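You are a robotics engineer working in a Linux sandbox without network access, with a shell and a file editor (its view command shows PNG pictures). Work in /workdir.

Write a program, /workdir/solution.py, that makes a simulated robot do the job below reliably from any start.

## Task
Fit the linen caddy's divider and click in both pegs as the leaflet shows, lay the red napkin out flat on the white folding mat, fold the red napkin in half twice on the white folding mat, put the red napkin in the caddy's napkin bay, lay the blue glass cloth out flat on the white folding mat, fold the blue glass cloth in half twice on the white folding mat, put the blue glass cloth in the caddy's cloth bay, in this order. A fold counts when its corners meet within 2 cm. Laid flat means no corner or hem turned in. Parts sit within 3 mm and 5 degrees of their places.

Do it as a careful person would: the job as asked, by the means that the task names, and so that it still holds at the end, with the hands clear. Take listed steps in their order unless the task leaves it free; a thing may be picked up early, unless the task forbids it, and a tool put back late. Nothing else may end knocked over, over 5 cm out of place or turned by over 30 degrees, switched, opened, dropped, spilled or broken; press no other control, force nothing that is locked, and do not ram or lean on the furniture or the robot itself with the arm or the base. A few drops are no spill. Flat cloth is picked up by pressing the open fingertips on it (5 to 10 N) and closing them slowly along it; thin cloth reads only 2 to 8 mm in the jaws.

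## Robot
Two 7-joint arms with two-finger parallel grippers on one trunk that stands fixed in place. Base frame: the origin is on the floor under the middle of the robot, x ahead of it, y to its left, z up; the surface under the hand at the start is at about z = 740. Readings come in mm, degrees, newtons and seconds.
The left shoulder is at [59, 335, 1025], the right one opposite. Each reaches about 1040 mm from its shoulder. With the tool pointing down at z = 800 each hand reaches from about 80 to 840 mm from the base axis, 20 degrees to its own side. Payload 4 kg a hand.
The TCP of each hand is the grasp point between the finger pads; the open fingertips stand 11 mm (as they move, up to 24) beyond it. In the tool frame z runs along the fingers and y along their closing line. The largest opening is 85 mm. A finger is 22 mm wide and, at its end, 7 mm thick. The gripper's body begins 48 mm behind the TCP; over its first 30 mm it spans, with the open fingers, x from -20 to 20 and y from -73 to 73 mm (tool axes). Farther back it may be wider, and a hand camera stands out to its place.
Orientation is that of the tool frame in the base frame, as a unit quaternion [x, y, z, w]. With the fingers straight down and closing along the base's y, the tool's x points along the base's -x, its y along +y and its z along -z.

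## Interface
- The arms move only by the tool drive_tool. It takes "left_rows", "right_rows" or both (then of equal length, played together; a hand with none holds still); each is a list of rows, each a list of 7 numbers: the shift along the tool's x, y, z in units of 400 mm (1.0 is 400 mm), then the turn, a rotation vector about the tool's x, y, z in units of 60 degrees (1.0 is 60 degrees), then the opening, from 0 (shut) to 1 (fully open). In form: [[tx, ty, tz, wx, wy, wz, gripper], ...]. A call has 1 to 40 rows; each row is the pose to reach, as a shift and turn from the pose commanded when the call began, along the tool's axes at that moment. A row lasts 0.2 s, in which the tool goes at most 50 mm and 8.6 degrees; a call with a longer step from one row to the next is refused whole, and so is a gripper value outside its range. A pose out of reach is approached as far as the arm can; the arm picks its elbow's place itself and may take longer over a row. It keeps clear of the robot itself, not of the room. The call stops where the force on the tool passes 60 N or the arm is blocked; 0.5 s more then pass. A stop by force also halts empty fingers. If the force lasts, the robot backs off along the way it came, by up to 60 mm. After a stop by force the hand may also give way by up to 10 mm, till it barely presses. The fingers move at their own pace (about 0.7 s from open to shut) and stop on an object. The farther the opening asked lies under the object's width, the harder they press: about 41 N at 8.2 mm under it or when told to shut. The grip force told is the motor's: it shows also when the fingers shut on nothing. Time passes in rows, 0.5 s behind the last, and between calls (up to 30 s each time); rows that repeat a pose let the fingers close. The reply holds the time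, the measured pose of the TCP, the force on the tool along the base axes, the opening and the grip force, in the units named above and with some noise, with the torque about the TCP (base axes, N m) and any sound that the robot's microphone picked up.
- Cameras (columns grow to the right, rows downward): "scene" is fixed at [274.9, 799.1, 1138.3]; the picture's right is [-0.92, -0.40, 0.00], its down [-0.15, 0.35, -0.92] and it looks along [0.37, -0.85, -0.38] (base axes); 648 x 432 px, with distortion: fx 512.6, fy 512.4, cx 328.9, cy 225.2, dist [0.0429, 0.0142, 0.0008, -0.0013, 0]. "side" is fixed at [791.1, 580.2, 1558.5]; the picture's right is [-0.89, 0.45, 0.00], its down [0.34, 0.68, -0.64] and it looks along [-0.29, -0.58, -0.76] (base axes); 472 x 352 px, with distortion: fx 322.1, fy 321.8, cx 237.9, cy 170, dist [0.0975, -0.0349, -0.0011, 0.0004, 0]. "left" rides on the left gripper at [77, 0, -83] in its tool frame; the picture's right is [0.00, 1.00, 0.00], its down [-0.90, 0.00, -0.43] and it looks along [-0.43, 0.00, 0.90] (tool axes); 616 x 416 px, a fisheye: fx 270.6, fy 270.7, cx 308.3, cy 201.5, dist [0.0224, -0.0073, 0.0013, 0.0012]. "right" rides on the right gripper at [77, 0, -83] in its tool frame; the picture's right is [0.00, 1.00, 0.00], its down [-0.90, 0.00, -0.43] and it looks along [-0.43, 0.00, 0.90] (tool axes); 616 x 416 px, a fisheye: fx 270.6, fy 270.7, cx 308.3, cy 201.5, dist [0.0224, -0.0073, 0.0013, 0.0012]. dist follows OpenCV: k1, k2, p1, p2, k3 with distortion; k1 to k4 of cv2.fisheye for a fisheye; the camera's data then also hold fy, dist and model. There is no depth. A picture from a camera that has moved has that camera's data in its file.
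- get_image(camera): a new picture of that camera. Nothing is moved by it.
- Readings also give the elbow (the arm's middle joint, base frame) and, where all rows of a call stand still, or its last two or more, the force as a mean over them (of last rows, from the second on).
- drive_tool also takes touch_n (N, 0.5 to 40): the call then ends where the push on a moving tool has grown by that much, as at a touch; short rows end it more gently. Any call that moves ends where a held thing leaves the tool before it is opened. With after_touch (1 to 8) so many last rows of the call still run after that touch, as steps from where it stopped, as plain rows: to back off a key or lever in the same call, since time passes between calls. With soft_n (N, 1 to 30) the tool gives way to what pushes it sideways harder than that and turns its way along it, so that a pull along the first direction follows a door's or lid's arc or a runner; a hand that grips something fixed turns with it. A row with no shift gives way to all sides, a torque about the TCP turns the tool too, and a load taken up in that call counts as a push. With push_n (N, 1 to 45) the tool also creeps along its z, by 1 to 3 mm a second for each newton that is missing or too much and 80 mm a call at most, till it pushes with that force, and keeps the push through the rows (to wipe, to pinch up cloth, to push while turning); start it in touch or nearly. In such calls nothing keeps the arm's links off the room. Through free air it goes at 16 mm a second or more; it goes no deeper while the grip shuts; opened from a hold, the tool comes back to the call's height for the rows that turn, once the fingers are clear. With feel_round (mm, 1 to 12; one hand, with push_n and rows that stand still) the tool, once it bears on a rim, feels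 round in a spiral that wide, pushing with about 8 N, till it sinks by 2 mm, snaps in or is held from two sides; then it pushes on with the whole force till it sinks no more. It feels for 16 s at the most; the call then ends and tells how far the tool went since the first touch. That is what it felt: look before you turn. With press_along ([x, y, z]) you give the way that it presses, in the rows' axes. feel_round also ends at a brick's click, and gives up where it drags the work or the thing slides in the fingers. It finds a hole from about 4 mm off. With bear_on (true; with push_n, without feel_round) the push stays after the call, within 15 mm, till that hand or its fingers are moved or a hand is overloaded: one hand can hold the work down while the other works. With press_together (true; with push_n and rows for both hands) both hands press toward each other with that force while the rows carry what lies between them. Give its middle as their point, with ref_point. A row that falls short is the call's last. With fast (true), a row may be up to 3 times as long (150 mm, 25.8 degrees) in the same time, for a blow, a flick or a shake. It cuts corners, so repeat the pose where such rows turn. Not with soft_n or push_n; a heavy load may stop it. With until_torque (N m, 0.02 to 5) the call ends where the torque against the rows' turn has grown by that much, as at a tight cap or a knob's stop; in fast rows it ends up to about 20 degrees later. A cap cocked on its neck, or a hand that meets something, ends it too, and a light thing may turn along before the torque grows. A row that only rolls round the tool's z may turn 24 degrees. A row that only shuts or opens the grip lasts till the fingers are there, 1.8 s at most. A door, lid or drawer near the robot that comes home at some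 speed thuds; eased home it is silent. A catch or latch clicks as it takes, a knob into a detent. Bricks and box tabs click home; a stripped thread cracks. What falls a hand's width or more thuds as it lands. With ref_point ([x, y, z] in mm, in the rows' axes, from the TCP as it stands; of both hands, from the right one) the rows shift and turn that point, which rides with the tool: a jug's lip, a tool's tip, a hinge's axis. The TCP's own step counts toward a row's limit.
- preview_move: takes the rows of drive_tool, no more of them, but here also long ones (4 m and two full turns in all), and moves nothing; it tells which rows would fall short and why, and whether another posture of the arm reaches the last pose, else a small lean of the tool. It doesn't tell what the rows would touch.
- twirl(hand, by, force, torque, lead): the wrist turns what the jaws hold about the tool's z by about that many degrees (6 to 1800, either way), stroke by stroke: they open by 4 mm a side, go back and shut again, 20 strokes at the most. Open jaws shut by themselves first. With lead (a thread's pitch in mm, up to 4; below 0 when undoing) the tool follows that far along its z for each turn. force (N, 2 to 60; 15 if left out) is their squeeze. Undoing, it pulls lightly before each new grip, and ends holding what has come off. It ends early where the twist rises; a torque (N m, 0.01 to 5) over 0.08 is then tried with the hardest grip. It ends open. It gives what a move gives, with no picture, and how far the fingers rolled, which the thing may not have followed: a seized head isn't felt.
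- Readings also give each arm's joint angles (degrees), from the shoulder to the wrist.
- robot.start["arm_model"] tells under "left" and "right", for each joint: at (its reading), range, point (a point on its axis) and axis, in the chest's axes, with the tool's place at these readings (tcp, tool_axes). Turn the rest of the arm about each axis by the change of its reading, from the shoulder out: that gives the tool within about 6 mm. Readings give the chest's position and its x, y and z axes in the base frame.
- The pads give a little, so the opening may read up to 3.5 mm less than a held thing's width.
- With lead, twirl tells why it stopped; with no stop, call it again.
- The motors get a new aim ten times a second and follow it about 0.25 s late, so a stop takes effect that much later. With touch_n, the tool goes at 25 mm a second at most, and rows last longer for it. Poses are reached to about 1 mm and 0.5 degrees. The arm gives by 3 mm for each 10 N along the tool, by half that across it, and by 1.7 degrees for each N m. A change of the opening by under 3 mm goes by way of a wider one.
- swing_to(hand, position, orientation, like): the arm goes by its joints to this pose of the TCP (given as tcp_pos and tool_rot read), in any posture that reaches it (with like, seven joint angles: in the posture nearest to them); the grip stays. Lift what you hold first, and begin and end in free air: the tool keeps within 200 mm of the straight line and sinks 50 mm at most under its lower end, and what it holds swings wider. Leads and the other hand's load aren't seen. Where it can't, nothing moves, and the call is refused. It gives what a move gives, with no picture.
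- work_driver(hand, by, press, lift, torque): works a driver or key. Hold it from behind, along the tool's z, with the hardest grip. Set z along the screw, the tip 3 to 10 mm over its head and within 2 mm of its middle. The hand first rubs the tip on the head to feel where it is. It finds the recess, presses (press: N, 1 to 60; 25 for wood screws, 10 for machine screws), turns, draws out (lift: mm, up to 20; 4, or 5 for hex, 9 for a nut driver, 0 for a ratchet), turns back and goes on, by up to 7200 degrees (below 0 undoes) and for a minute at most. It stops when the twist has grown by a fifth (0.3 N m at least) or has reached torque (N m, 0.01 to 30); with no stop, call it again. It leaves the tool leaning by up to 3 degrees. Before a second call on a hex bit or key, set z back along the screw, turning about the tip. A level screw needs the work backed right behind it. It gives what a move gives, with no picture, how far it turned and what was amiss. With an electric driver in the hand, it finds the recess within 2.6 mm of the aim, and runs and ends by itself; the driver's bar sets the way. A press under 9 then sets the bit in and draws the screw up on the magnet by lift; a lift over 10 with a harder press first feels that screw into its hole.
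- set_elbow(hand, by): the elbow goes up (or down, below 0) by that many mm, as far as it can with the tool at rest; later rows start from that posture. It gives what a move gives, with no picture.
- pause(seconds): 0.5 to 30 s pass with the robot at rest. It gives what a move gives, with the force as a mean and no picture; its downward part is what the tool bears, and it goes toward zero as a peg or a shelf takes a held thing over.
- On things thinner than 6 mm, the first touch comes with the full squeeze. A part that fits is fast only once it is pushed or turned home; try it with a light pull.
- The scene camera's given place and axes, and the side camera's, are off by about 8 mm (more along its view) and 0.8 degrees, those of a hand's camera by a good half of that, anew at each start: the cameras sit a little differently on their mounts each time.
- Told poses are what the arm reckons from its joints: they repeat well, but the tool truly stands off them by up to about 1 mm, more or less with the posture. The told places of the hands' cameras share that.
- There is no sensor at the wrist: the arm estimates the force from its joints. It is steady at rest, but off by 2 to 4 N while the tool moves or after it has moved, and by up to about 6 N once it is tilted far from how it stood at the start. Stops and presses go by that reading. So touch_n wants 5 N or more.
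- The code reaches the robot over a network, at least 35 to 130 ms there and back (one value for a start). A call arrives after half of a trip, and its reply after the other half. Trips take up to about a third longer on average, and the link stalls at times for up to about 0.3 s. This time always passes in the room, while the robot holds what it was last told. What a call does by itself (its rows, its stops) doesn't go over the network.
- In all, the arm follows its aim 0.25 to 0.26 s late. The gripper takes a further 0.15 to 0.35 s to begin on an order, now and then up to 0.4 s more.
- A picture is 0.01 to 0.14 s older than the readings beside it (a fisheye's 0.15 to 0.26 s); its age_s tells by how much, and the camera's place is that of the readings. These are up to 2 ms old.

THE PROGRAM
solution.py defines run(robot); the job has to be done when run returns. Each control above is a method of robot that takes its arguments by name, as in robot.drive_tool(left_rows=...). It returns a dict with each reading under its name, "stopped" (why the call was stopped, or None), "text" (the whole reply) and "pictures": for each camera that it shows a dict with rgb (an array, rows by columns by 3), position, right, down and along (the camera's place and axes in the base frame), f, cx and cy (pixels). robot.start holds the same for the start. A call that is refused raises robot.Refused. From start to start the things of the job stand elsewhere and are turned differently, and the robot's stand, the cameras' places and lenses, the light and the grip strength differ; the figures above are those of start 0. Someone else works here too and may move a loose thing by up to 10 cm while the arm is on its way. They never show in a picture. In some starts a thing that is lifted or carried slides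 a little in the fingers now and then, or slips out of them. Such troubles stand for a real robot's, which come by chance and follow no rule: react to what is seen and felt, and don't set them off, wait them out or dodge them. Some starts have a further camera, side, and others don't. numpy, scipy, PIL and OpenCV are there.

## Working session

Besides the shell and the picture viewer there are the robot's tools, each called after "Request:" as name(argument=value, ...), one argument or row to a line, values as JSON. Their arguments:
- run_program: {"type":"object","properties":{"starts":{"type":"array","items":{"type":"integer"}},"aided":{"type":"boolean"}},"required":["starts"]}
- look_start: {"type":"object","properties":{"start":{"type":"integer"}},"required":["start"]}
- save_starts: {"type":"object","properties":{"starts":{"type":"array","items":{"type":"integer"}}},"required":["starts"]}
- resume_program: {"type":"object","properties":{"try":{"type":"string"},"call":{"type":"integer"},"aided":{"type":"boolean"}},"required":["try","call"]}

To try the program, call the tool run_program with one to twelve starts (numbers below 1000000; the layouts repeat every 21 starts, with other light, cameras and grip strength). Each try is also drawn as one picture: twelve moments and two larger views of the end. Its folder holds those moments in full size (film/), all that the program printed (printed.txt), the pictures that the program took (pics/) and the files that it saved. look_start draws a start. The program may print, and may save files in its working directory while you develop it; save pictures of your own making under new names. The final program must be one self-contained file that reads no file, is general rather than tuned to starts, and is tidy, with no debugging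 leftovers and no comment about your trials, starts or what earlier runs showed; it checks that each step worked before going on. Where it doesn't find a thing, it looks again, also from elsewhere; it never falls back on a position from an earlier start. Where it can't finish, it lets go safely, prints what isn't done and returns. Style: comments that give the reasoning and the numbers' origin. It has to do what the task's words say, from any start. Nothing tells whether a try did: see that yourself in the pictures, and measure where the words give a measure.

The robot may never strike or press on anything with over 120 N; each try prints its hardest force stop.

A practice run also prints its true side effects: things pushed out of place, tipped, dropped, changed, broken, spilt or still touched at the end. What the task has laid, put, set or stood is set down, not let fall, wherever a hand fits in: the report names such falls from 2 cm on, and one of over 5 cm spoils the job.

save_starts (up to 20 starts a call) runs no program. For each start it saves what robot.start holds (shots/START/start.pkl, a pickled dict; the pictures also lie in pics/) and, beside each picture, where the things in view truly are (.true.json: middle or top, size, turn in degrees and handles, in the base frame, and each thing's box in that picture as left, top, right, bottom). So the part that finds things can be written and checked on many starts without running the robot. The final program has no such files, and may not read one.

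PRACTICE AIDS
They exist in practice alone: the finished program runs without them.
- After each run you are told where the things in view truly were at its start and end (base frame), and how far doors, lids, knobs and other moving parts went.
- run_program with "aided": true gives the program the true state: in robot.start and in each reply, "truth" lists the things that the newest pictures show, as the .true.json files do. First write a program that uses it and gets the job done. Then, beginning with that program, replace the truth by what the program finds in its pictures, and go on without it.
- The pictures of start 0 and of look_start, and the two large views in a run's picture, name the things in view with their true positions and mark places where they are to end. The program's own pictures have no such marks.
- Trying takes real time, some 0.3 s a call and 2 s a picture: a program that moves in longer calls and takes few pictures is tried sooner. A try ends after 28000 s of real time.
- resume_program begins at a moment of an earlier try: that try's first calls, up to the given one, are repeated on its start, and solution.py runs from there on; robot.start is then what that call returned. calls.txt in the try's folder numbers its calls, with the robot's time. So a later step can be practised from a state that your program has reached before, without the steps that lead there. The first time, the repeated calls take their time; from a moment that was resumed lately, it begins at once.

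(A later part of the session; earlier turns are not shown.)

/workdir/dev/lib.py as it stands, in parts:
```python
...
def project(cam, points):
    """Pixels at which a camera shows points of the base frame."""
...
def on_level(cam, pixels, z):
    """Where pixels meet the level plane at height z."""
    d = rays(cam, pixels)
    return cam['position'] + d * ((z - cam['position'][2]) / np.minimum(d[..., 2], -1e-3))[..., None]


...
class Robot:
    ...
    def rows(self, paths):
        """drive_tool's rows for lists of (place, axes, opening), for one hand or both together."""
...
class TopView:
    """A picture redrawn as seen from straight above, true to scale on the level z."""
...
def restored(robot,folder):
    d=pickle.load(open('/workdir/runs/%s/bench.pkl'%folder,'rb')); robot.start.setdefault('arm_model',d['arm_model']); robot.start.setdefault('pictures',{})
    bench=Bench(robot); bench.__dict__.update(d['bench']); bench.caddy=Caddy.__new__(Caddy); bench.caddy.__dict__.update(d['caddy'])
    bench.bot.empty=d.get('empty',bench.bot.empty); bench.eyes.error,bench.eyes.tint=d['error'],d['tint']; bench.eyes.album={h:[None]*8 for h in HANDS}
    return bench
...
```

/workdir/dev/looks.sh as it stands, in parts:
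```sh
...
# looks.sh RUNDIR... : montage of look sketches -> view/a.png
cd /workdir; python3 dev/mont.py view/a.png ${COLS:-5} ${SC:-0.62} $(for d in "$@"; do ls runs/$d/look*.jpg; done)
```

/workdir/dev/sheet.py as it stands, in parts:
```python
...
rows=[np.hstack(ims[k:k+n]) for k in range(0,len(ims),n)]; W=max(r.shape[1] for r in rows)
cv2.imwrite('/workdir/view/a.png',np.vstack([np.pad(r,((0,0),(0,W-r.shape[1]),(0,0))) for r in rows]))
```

```bash
cd /workdir; cat > dev/tab.py <<'E'
import sys,glob,cv2,numpy as np,os
# tab.py H 'run glob' pattern... : one row per run, one column per pattern ('look-2' = second last look)
H=int(sys.argv[1]); rows=[]
for d in [d for g in sys.argv[2].split(',') for d in sorted(glob.glob('/workdir/runs/'+g))]:
    ims=[]
    for p in sys.argv[3:]:
        fs=sorted(glob.glob(d+'/look*.jpg'))[int(p[4:]):][:1] if p.startswith('look-') else sorted(glob.glob(d+'/snap*'+p+'.png'))[-1:]
        im=cv2.imread(fs[0]) if fs else np.zeros((H,H,3),np.uint8)
        if fs and 'scene' in p: im=im[100:380,170:490]
        if fs and p.endswith(('left','right')): im=im[40:340,130:490]
        if fs and p.startswith('look'): im=im[70:450,70:450]
        im=cv2.resize(im,(int(H*1.14),H)) if not p.startswith('look') else cv2.resize(im,(H,H))
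        ims.append(im)
    row=np.hstack(ims); cv2.putText(row,d[-4:],(3,18),0,0.6,(0,255,255),2); rows.append(row)
n=int(os.environ.get('COLS',1)); rows+=[rows[0]*0]*(-len(rows)%n)
cv2.imwrite('/workdir/view/a.png',np.vstack([np.hstack(rows[k:k+n]) for k in range(0,len(rows),n)]))
E
COLS=2 python3 dev/tab.py 230 '062*1514,062*1536,062*1588,062*1616,062*1635,062*1641,062*1667,062*1693,062*1728,062*1756' _hang_scene _U_scene over_left hang_stow_scene
```

```text
(no output)
```

View /workdir/view/a.png

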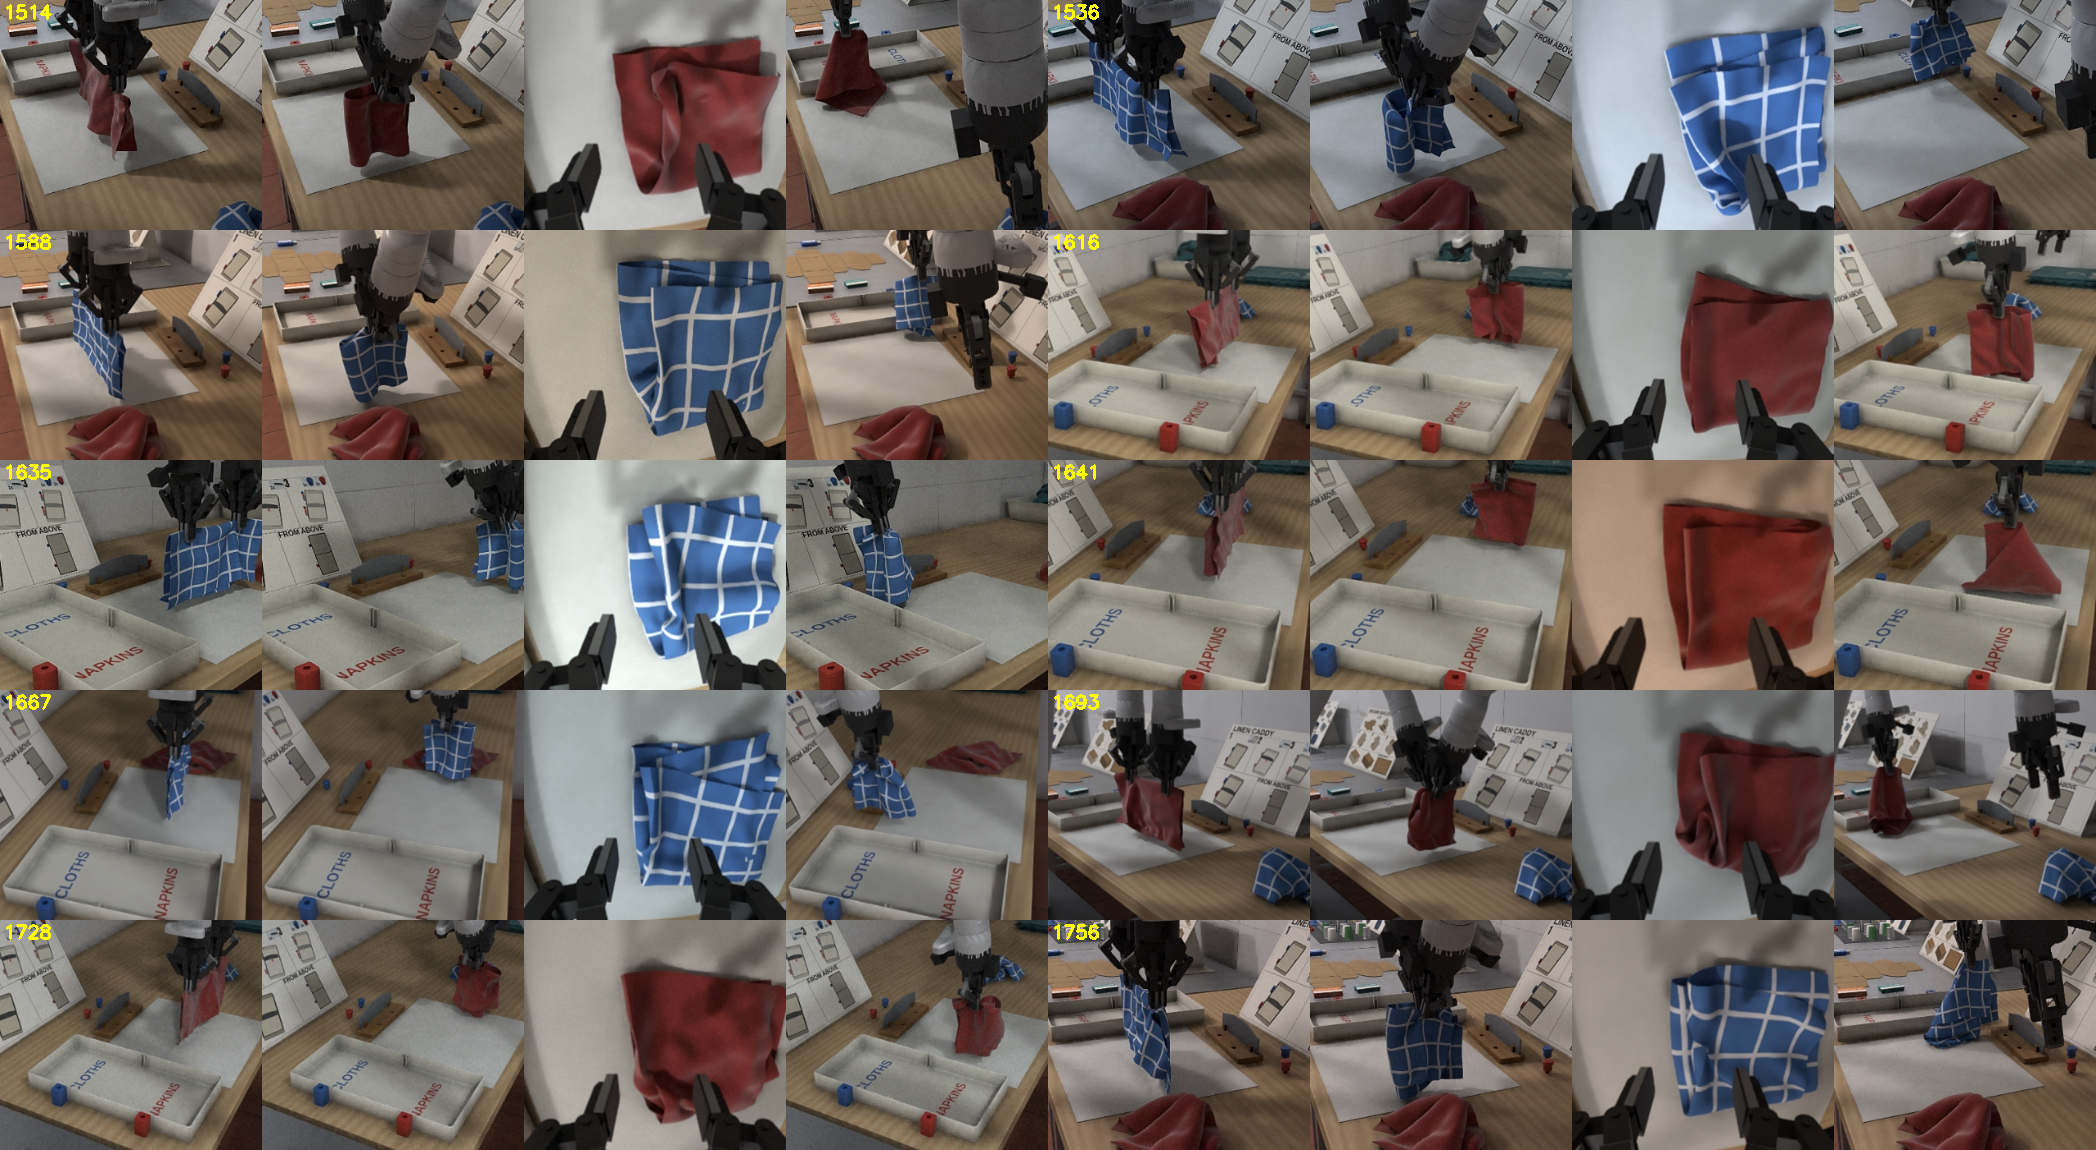

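```bash
cd /workdir
cat > dev/t12.py <<'E'
import sys,glob,pickle; sys.path.insert(0,'dev')
from lib import *
ims=[]
for f in sorted(glob.glob('runs/050*/close_once*.pkl'))[:12]+sorted(glob.glob('runs/050*/close_twice.pkl'))[:6]:
    d=pickle.load(open(f,'rb')); v=TopView(d['cam'],d['point'],70,747,0.45); im=v.rgb[::-1,::-1,::-1].astype(float)
    g=im.max(2); m=np.median(g[np.abs(im[...,0]-im[...,2])>25]); im=np.clip(im*(150/m),0,255).astype(np.uint8).copy()
    for c in d['corners']:
        q=on_level(d['cam'],project(d['cam'],c),747)
        p=(int(im.shape[1]-1-(q[1]-v.origin[1])/0.45),int(im.shape[0]-1-(q[0]-v.origin[0])/0.45)); cv2.circle(im,p,3,(0,255,0),1)
    ims.append(im)
ims+=[ims[0]*0]*(-len(ims)%6)
cv2.imwrite('view/a.png',np.vstack([np.hstack(ims[k:k+6]) for k in range(0,len(ims),6)]))
E
python3 dev/t12.py
```

```text
(no output)
```

View /workdir/view/a.png

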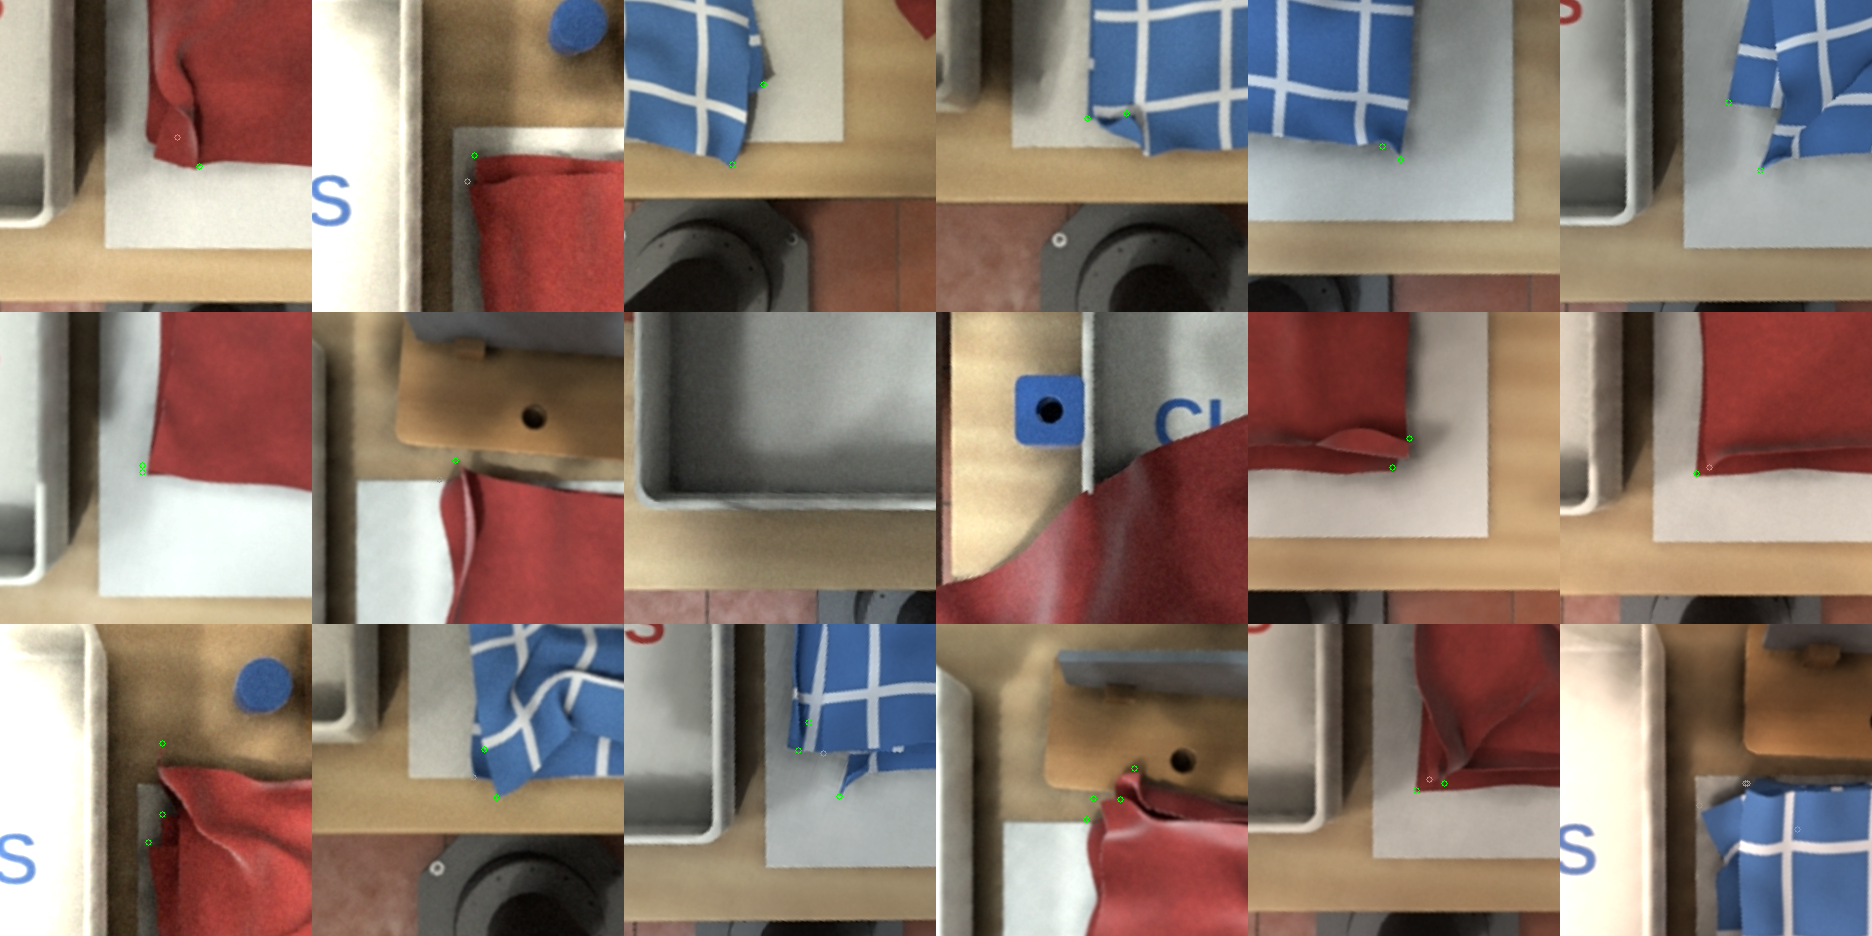

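```bash
cd /workdir && ls && wc -l src/*.py && cat src/10_geometry.py src/20_motion.py
```

```text
__pycache__
dev
log.txt
pics
runs
shots
solution.py
src
src_v1
src_v2
src_v3
src_v4
src_v5
src_v6
src_v7
start0
view
   118 src/10_geometry.py
   366 src/20_motion.py
   168 src/30_eyes.py
   183 src/40_find.py
    84 src/50_bench.py
   193 src/60_parts.py
   104 src/70_outline.py
   266 src/75_hands.py
   250 src/80_cloth.py
   170 src/85_fold.py
  1902 total
import collections
import itertools

import numpy as np
import cv2
from scipy import ndimage, optimize
from scipy.spatial.transform import Rotation

HANDS = ('left', 'right')
UP = np.array([0.0, 0.0, 1.0])


# ---------------------------------------------------------------- geometry

def unit(v):
    v = np.asarray(v, float)
    return v / (np.linalg.norm(v, axis=-1, keepdims=True) + 1e-12)


def heading(degrees):
    """Level unit vector; 0 is straight ahead, 90 is the robot's left."""
    return np.array([np.cos(np.radians(degrees)), np.sin(np.radians(degrees)), 0.0])


def bearing(v):
    return float(np.degrees(np.arctan2(v[1], v[0])))


def wrap(degrees, period=360.0):
    return (degrees + period / 2) % period - period / 2


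def at(point, z):
    return np.array([point[0], point[1], z], float)


def grid(*values):
    return np.stack(np.meshgrid(*values, indexing='ij'), -1).reshape(-1, len(values)).astype(float)


def length(v):
    return np.linalg.norm(v, axis=-1)


def angle(a, b):
    return np.degrees(np.arccos(np.clip((unit(a) * unit(b)).sum(-1), -1, 1)))


def turn(axis, degrees):
    cross, radians = np.cross(np.eye(3), unit(axis)), np.radians(degrees)[..., None, None]
    return np.eye(3) + np.sin(radians) * cross + (1 - np.cos(radians)) * (cross @ cross)


def tool(yaw, lean=0.0):
    """Tool axes with the fingers down and the camera on the side `yaw`.

    `lean` swings the fingertips toward that side. It turns about the closing line, so both
    fingertips stay at one height."""
    return turn(UP, yaw) @ turn([0, 1, 0], -lean) @ np.diag([1.0, -1.0, -1.0])


def leaning(yaw, lean):
    """Like tool(), with the fingertips swung along a level vector whose length is in degrees."""
    return Rotation.from_rotvec(np.radians(np.cross(lean, UP))).as_matrix() @ tool(yaw)


def yaw_and_lean(axes):
    """The inverse of leaning()."""
    level = at(axes[:, 2], 0)
    lean = unit(level) * np.degrees(np.arctan2(np.linalg.norm(level), -axes[2, 2]))
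    return bearing(Rotation.from_rotvec(np.radians(np.cross(UP, lean))).apply(axes[:, 0])), lean


def project(cam, points):
    """Pixels at which a camera shows points of the base frame."""
    d = np.asarray(points, float) - cam['position']
    x, y, z = d @ cam['right'], d @ cam['down'], d @ cam['along']
    k = cam['dist']
    if cam['model'] == 'fisheye':
        r = np.hypot(x, y) + 1e-9
        t = np.arctan2(r, z)
        t2 = t * t
        s = t * (1 + t2 * (k[0] + t2 * (k[1] + t2 * (k[2] + t2 * k[3])))) / r
        u, v = x * s, y * s
    else:
        z = np.maximum(z, 1e-3)
        x, y = np.clip(x / z, -2, 2), np.clip(y / z, -2, 2)
        r2 = x * x + y * y
        s = 1 + r2 * (k[0] + r2 * (k[1] + r2 * k[4]))
        u = x * s + 2 * k[2] * x * y + k[3] * (r2 + 2 * x * x)
        v = y * s + k[2] * (r2 + 2 * y * y) + 2 * k[3] * x * y
    return np.stack([cam['f'] * u + cam['cx'], cam['fy'] * v + cam['cy']], -1)


def rays(cam, pixels):
    """Unit directions in the base frame along which pixels look."""
    pixels = np.asarray(pixels, float)
    flat = pixels.reshape(-1, 2)
    x, y = (flat[:, 0] - cam['cx']) / cam['f'], (flat[:, 1] - cam['cy']) / cam['fy']
    k = cam['dist']
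    if cam['model'] == 'fisheye':
        r = np.hypot(x, y) + 1e-12
        t = r
        for _ in range(6):
            t2 = t * t
            t = r / (1 + t2 * (k[0] + t2 * (k[1] + t2 * (k[2] + t2 * k[3]))))
        d = np.stack([np.sin(t) * x / r, np.sin(t) * y / r, np.cos(t)], -1)
    else:
        q = cv2.undistortPoints(np.stack([x, y], -1)[:, None], np.eye(3), np.array(k, float))[:, 0]
        d = unit(np.c_[q, np.ones(len(q))])
    return (d @ np.array([cam['right'], cam['down'], cam['along']])).reshape(*pixels.shape[:-1], 3)


def on_level(cam, pixels, z):
    """Where pixels meet the level plane at height z."""
    d = rays(cam, pixels)
    return cam['position'] + d * ((z - cam['position'][2]) / np.minimum(d[..., 2], -1e-3))[..., None]


# ---------------------------------------------------------------- arms

TIP = 23.5  # the fingertips' distance beyond the TCP at openings up to 40 mm
CAMERA = np.array([77.0, 0.0, -83.0])  # a hand camera's place in its tool frame


def finger_reach(opening):
    """The same at any opening: each finger swings on a 57 mm link, which leaves 11 mm when wide open."""
    return TIP - 56.7 + np.sqrt(57 ** 2 - (opening / 2 - 6) ** 2)


class Setback(Exception):
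    """A step went wrong; the hands let go, and it is tried again from a new look."""


class Unreached(Setback):
    """An arm can't go the way that was asked."""


def clearance(place, axes, opening, obstacles):
    """The least distance from the hand to obstacles, given as (one end, other end, radius, top)."""
    gap = opening / 2
    sections = [(11, gap, TIP), (11, gap + 7, TIP), (11, gap + 8, 10), (12, gap + 9, 2), (12, gap + 10, -5), (16, gap + 18, -12),
                (18, gap + 22, -20), (19, gap + 27, -33), (20, gap + 32, -48), (20, 0, -48), (38, 45, -78), (38, 0, -78)]
    points = np.array([(a * x, b * y, z) for x, y, z in sections for a in (-1, 1) for b in (-1, 1)]
                      + [CAMERA + (x, y, z) for x in (-14, 14) for y in (-20, 20) for z in (-14, 14)])
    points = points @ np.swapaxes(axes, -1, -2) + place[..., None, :]
    least = np.full(place.shape[:-1], np.inf)
    for one, other, radius, top in obstacles:
        line, offsets = (other - one)[:2], (points - one)[..., :2]
        share = np.clip(offsets @ line / (line @ line + 1e-9), 0, 1)
        beside = length(offsets - share[..., None] * line) - radius
        least = np.minimum(least, np.maximum(beside, points[..., 2] - top).min(-1))
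    return least


class ArmModel:
    """The joint chain of robot.start['arm_model'], used to judge reach and to name postures."""

    def __init__(self, model, chest, chest_axes):
        axes = np.array(chest_axes, float).T
        self.points = np.array(model['point']) @ axes.T + chest
        self.axes = unit(np.array(model['axis']) @ axes.T)
        self.rest = np.array(model['at'], float)
        self.limits = np.array(model['range'], float)
        self.tcp = axes @ model['tcp'] + chest
        self.tool = axes @ np.array(model['tool_axes']).T
        self.shoulder = at(self.points[0], self.points[1][2])
        self.upper = np.linalg.norm(self.points[3] - self.points[1])
        self.fore = np.linalg.norm(self.points[5] - self.points[3])
        self.hand = np.linalg.norm(self.tcp - self.points[5])

    def forward(self, angles):
        """Tool place, tool axes and Jacobian (mm and radians) at these joint angles."""
        rot, shift, points, axes = np.eye(3), np.zeros(3), [], []
        steps = Rotation.from_rotvec(self.axes * np.radians(angles - self.rest)[:, None]).as_matrix()
        for point, axis, step in zip(self.points, self.axes, steps):
            points.append(rot @ point + shift)
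            axes.append(rot @ axis)
            shift = shift + rot @ (point - step @ point)
            rot = rot @ step
        tcp = rot @ self.tcp + shift
        return tcp, rot @ self.tool, np.r_[np.cross(axes, tcp - np.array(points)).T, np.array(axes).T]

    def posture(self, place, axes):
        """Elbow-up joint angles for a pose: the posture with the most room to every joint limit."""
        way = bearing(place - self.hand * axes[:, 2] - self.shoulder)
        angles = np.array([way * self.axes[0][2], 40.0, 0.0, 80.0, 0.0, 50.0, 0.0])
        weight = np.array([1, 1, 1, 300, 300, 300.0])
        for _ in range(60):
            tcp, rot, jacobian = self.forward(angles)
            miss = np.r_[place - tcp, Rotation.from_matrix(axes @ rot.T).as_rotvec()] * weight
            if np.linalg.norm(miss) < 0.5:
                break
            jacobian = jacobian * weight[:, None]
            jacobian[:, 2] = 0  # the upper arm doesn't roll, which keeps the elbow on top
            step = np.degrees(jacobian.T @ np.linalg.solve(jacobian @ jacobian.T + 400 * np.eye(6), miss))
            angles = np.clip(angles + step * min(1, 25 / np.abs(step).max()), *self.limits.T)
        return angles

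    def elbow(self, wrist):
        """Where the elbow is when it stays on top."""
        span, line = length(wrist - self.shoulder)[..., None], unit(wrist - self.shoulder)
        along = np.clip((self.upper ** 2 - self.fore ** 2 + span ** 2) / (2 * span), -self.upper, self.upper)
        return self.shoulder + along * line + np.sqrt(self.upper ** 2 - along ** 2) * unit(UP - line[..., 2:] * line)

    def wrist(self, place, axes):
        """The wrist's place and the angles of its three joints, the first of them without its sign."""
        wrist = place - self.hand * axes[..., 2]
        forearm = wrist - self.elbow(wrist)
        hinge = np.cross(axes[..., 2], forearm)
        return (wrist, angle(hinge, np.cross(wrist - self.shoulder, UP)), angle(forearm, axes[..., 2]),
                np.degrees(np.arctan2((hinge * axes[..., 0]).sum(-1), (hinge * axes[..., 1]).sum(-1))))

    def slack(self, place, axes):
        """How comfortably poses are reached, in mm (a degree counts as 3 mm); below 0 they aren't."""
        wrist, twist, bend, roll = self.wrist(place, axes)
        span, trunk = length(wrist - self.shoulder), np.hypot(wrist[..., 0], np.maximum(wrist[..., 2] - self.shoulder[2], 0))
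        ahead = ((self.elbow(wrist) - self.shoulder) * unit((wrist - self.shoulder) * [1, 1, 0])).sum(-1)
        # The elbow's limit of 145 degrees leaves a span of 245 mm, an upright upper arm and a straight
        # wrist are singular, and the two roll joints end at 175 degrees.
        return np.minimum.reduce([self.upper + self.fore - 10 - span, span - 265, trunk - 200, ahead - 50, 3 * (112 - bend),
                                  3 * (bend - 20), 3 * (160 - np.abs(roll)), 3 * (120 - twist)])

    def balls(self, place, axes):
        """The arm at a pose as balls (x, y, z, radius): fingers, knuckles, camera, hand and links."""
        hand = np.array([(0, 20, 10, 14), (0, -20, 10, 14), (0, 32, -35, 22), (0, -32, -35, 22), (*CAMERA, 25)]
                        + [(0, 0, -z, 45) for z in range(100, 311, 70)], float)
        hand[:, :3] = hand[:, :3] @ axes.T + place
        elbow = self.elbow(hand[-1, :3])
        links = np.r_[np.linspace(hand[-1, :3], elbow, 6), np.linspace(elbow, self.shoulder, 7)]
        return np.r_[hand, np.insert(links, 3, 48, axis=1)]

    def outward(self, place):
        return unit(at(np.asarray(place) - self.shoulder, 0))

    def unwound(self, yaw, place):
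        """A yaw as the last joint has to reach it: its dead zone is with the camera toward the shoulder."""
        way = bearing(self.outward(place))
        return way + wrap(yaw - way)

    def eased(self, points, axes, ahead=0.0):
        """These axes, leaned as little as it takes to bring the spot `ahead` of the TCP to all of the points."""
        leans = np.arange(-48, 49, 4.0)
        turned = turn(np.cross(self.outward(points[-1]), UP), leans) @ axes
        slack = np.min([self.slack(point - ahead * turned[..., 2], turned) for point in points], 0)
        return turned[np.argmax(np.minimum(slack, 5) - 0.2 * np.abs(leans))]

    def easy(self, point, yaw, ahead=0.0, liked=0.0):
        """The pose nearest to upright that brings the spot `ahead` of the TCP to a point with room to spare."""
        def pose(lean):
            axes = leaning(yaw, lean * self.outward(point))
            return point - ahead * axes[:, 2], axes
        return pose(max(np.arange(-45, 66, 3.0), key=lambda a: min(self.slack(*pose(a)), 25) - 0.1 * abs(a - liked)))


class Robot:
    """The robot's controls in terms of poses in the base frame; openings are in mm."""

    FULL = 85.0

    def __init__(self, robot):
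        self.api = robot
        self.state = dict(robot.start)
        chest = np.array(self.state['chest position'], float)
        self.arm = {h: ArmModel(self.state['arm_model'][h], chest, self.state['chest axes']) for h in HANDS}
        self.asked = {h: min(self.FULL, self.opening(h)) for h in HANDS}
        self.empty = {h: 0.0 for h in HANDS}  # what the jaws read when shut on nothing

    def place(self, hand):
        return np.array(self.state[hand + '_tcp_pos'], float)

    def axes(self, hand):
        return Rotation.from_quat(self.state[hand + '_tool_rot']).as_matrix()

    def opening(self, hand):
        return float(self.state[hand + '_opening'])

    def force(self, hand):
        return np.array(self.state[hand + '_contact_force'], float)

    def tips(self, hand):
        return self.place(hand) + TIP * self.axes(hand)[:, 2]

    def holding(self, hand, least=0.45):
        """Cloth that is about to slide out adds 0.7 mm to what empty jaws read, a whole layer 1.5 mm."""
        return self.asked[hand] == 0 and self.opening(hand) > self.empty[hand] + least

    def gap(self, left, right):
        """The room between the two arms at these poses."""
        a, b = self.arm['left'].balls(*left[:2]), self.arm['right'].balls(*right[:2])
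        return (length(a[:, None, :3] - b[:, :3]) - a[:, 3:] - b[:, 3]).min()

    def note(self, reply):
        self.state.update(reply)
        return reply

    def pause(self, seconds):
        return self.note(self.api.pause(seconds=seconds))

    def raise_elbows(self, hands):
        """Turns of the tool swing the elbow out, and then the wrist runs into its limits. True if one had to rise."""
        sunk = {h: self.arm[h].elbow(self.place(h) - self.arm[h].hand * self.axes(h)[:, 2])[2] - self.state[h + '_elbow'][2] for h in hands}
        for hand in hands:
            if sunk[hand] > 20:
                t0 = self.state['time_s']  #DEV
                self.note(self.api.set_elbow(hand=hand, by=float(sunk[hand])))
                print('   elbow', hand, round(sunk[hand]), 'dt %.1f' % (self.state['time_s'] - t0), np.round(self.state[hand + '_joint angles']).astype(int).tolist())  #DEV
        return max(sunk.values()) > 20

    def picture(self, camera):
        return self.note(self.api.get_image(camera=camera))['pictures'][camera]

    def rows(self, paths):
        """drive_tool's rows for lists of (place, axes, opening), for one hand or both together."""
        rows = {}
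        for hand, path in paths.items():
            place, axes = self.place(hand), self.axes(hand)
            rows[hand + '_rows'] = [[*(axes.T @ (p - place) / 400).tolist(),
                                     *(np.degrees(Rotation.from_matrix(axes.T @ r).as_rotvec()) / 60).tolist(),
                                     float(np.clip((width or 0) / self.FULL, 0, 1))] for p, r, width in path]
        return rows

    def reaches(self, paths):
        """Whether the robot itself finds that these poses can be passed in turn."""
        reply = self.api.preview_move(**self.rows(paths))
        if 'every row is in reach' not in reply['text']: print('  PREVIEW', reply['text'][:260].replace('\n', ' | '))  #DEV
        return 'every row is in reach' in reply['text']

    def drive(self, paths, **options):
        reply = self.note(self.api.drive_tool(**self.rows(paths), **options))
        self.asked.update({hand: path[-1][2] for hand, path in paths.items()})
        reply['short'] = any('out of reach' in key for key in reply)
        if reply['short']: print('SHORT', [(k, v) for k, v in reply.items() if 'out of reach' in k], {h[0]: np.round(reply[h + '_joint angles']).astype(int).tolist() for h in paths})  #DEV
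        return reply

    @staticmethod
    def between(start, goal, count, arm=None):
        """Rows from one pose to the next. The yaw goes the short way, or as the last joint of `arm` allows."""
        (yaw0, lean0), (yaw1, lean1) = yaw_and_lean(start[1]), yaw_and_lean(goal[1])
        if arm is None or abs(wrap(yaw1 - yaw0)) < 30:
            yaw1 = yaw0 + wrap(yaw1 - yaw0)
        else:
            yaw0, yaw1 = arm.unwound(yaw0, start[0]), arm.unwound(yaw1, goal[0])
        return [(start[0] + (goal[0] - start[0]) * s, leaning(yaw0 + (yaw1 - yaw0) * s, lean0 + (lean1 - lean0) * s),
                 goal[2]) for s in np.arange(1, count + 1) / count]

    @staticmethod
    def longest_row(start, rows, step):
        """The longest of these rows as a share of what a row may be (8.6 degrees, less a margin)."""
        return max(max(np.linalg.norm(b[0] - a[0]) / step, np.degrees(Rotation.from_matrix(a[1].T @ b[1]).magnitude()) / 8.2)
                   for a, b in zip([start] + rows, rows))

    def go(self, ways, step=45.0, rest=0, **options):
        """Move through waypoints (place, axes, opening) on straight lines; None keeps a value.

        Two hands pass their waypoints together. `rest` rows stand still at the end."""
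        now = {h: self.pose(h) for h in ways}
        legs = []
        for leg in zip(*ways.values()):
            now = {h: tuple(old if new is None else new for old, new in zip(now[h], point))
                   for h, point in zip(ways, leg)}
            legs.append(now)
        raised = False
        while True:
            now = first = {h: self.pose(h) for h in ways}
            rows = []
            for index, goals in enumerate(legs):
                count = 1
                while True:
                    part = {h: self.between(now[h], goals[h], count) for h in ways}
                    excess = max(self.longest_row(now[h], part[h], step) for h in ways)
                    if excess <= 1:
                        break
                    count = int(np.ceil(count * excess))
                rows += [(index, {h: part[h][k] for h in ways}) for k in range(count)]
                now = goals
            rows += rows[-1:] * rest
            # A call has 40 rows at most, and a turn vector is unique only below 180 degrees.
            count = next((k for k, (_, row) in enumerate(rows[:40]) if any(
                Rotation.from_matrix(first[h][1].T @ row[h][1]).magnitude() > np.radians(170) for h in ways)), 40)
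            held = [h for h in HANDS if self.holding(h)]
            reply = self.drive({h: [row[h] for _, row in rows[:count]] for h in ways}, **options)
            if 'left the tool' in (reply['stopped'] or ''):
                # Cloth that only brushed the fingers ends a call too, so it is the jaws that tell.
                self.pause(0.7)
                if any(self.asked[h] == 0 and not self.holding(h) for h in held):
                    raise Setback('it slid from the fingers')
                print('  (left the tool, going on)')  #DEV
            elif reply['stopped'] and 'touch_n' not in options:
                raise Setback(reply['stopped'])
            elif reply['short'] and any(length(self.place(h) - legs[-1][h][0]) > 6 for h in ways):
                if raised or not self.raise_elbows(ways):
                    raise Unreached('a pose is out of reach')
                raised = True
            elif count >= len(rows) or reply['stopped'] or reply['short']:
                return reply
            reached = min(range(len(rows[:count])), key=lambda k: sum(
                length(rows[k][1][h][0] - self.place(h)) + 100 * np.linalg.norm(rows[k][1][h][1] - self.axes(h)) for h in ways))
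            legs = legs[rows[min(reached + 1, len(rows) - 1)][0]:]

    def move(self, hand, place=None, axes=None, opening=None, **options):
        place = None if place is None else np.asarray(place, float)
        return self.go({hand: [(place, axes, opening)]}, **options)

    def pose(self, hand):
        return self.place(hand), self.axes(hand), self.asked[hand]

    def route(self, hand, goal, level):
        """Waypoints up to a level, across and down to a goal, leaned as little as the arm's reach demands."""
        arm, start = self.arm[hand], self.pose(hand)
        goal = tuple(old if new is None else new for old, new in zip(start, goal))
        first, last = ((at(place, max(place[2], level)), axes, opening) for place, axes, opening in (start, goal))
        return [(place, arm.eased([place], axes), opening)
                for place, axes, opening in [first] + self.between(first, last, 5, arm)] + [goal]

    def travel(self, goals, rest=0, level=880.0):
        """Take hands to poses (place, axes, opening) over the top of everything on the table."""
        routes = {h: self.route(h, goal, level) for h, goal in goals.items()}
        orders = [[tuple(routes)]] + [[HANDS[:1], HANDS[1:]], [HANDS[1:], HANDS[:1]]] * (len(routes) == 2)

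        def room(order):
            now, least = {h: self.pose(h) for h in HANDS}, 35
            for hands, k in itertools.product(order, range(7)):
                now.update({h: routes[h][k] for h in hands})
                least = min(least, self.gap(now['left'], now['right']))
            return least

        try:
            if any(self.wound(h) for h in routes):
                raise Unreached('an arm is wound up')
            for hands in max(orders, key=room):
                self.go({h: routes[h] for h in hands}, rest=rest)
            return
        except Setback as trouble:
            print('travel:', trouble)  #DEV
            if not isinstance(trouble, Unreached):
                raise
        # The straight way leads past a joint's end or the other arm, so each arm goes by its joints.
        for hand, route in routes.items():
            if self.place(hand)[2] < level:
                self.drive({hand: [(self.place(hand) + rise * UP, *self.pose(hand)[1:]) for rise in (40, 80, 120)]})
        for hand, route in routes.items():
            if not self.swing(hand, at(route[-2][0], max(route[-2][0][2], level + 60)), route[-2][1]):
                raise Setback('the %s arm finds no way' % hand)
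        self.go({h: route[-1:] for h, route in routes.items()}, rest=rest)

    def wound(self, hand):
        """Whether the shoulder or the wrist has flipped over, which leaves their joints little room."""
        return np.abs(self.state[hand + '_joint angles'])[[0, 2, 4]].max() > 125

    def parked(self, hand):
        """A pose out to the hand's own side, clear of everything that the other arm does."""
        side = 1 if hand == 'left' else -1
        return np.array([470.0, side * 530, 960]), tool(side * 20, 10), None

    def viewing(self, hand, target, height, yaws=None, back=0.0):
        """A pose whose camera looks at a target from `height`, from as little behind it as the arm allows."""
        arm = self.arm[hand]
        way = bearing(arm.outward(target))
        options = []
        for yaw in way + np.arange(-90, 91, 30) if yaws is None else yaws:
            for behind in back + np.arange(0, 1.1 * height, 20):
                # At a lean of 17 degrees, straight down lies in the middle of the picture's free part.
                axes = tool(yaw, 17 + np.degrees(np.arctan2(behind, height)))
                place = target + height * UP - behind * heading(yaw) - axes @ CAMERA
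                options.append((min(arm.slack(place, axes), 20) - 0.05 * behind - 0.02 * abs(wrap(yaw - way)), place, axes))
        return (*max(options, key=lambda option: option[0])[1:], self.FULL)

    def push(self, hand, force, **options):
        """Push straight down from where the hand is."""
        return self.drive({hand: [self.pose(hand)] * 3}, push_n=force,
                          press_along=(self.axes(hand).T @ -UP).tolist(), **options)

    def swing(self, hand, place, axes):
        """Go by the joints into the elbow-up posture; False if the robot finds no way."""
        try:
            self.note(self.api.swing_to(hand=hand, position=[float(v) for v in place],
                                        orientation=Rotation.from_matrix(axes).as_quat().tolist(),
                                        like=self.arm[hand].posture(np.asarray(place, float), axes).tolist()))
        except self.api.Refused as e:
            print('swing refused', e)  #DEV
            return False
        return True
```

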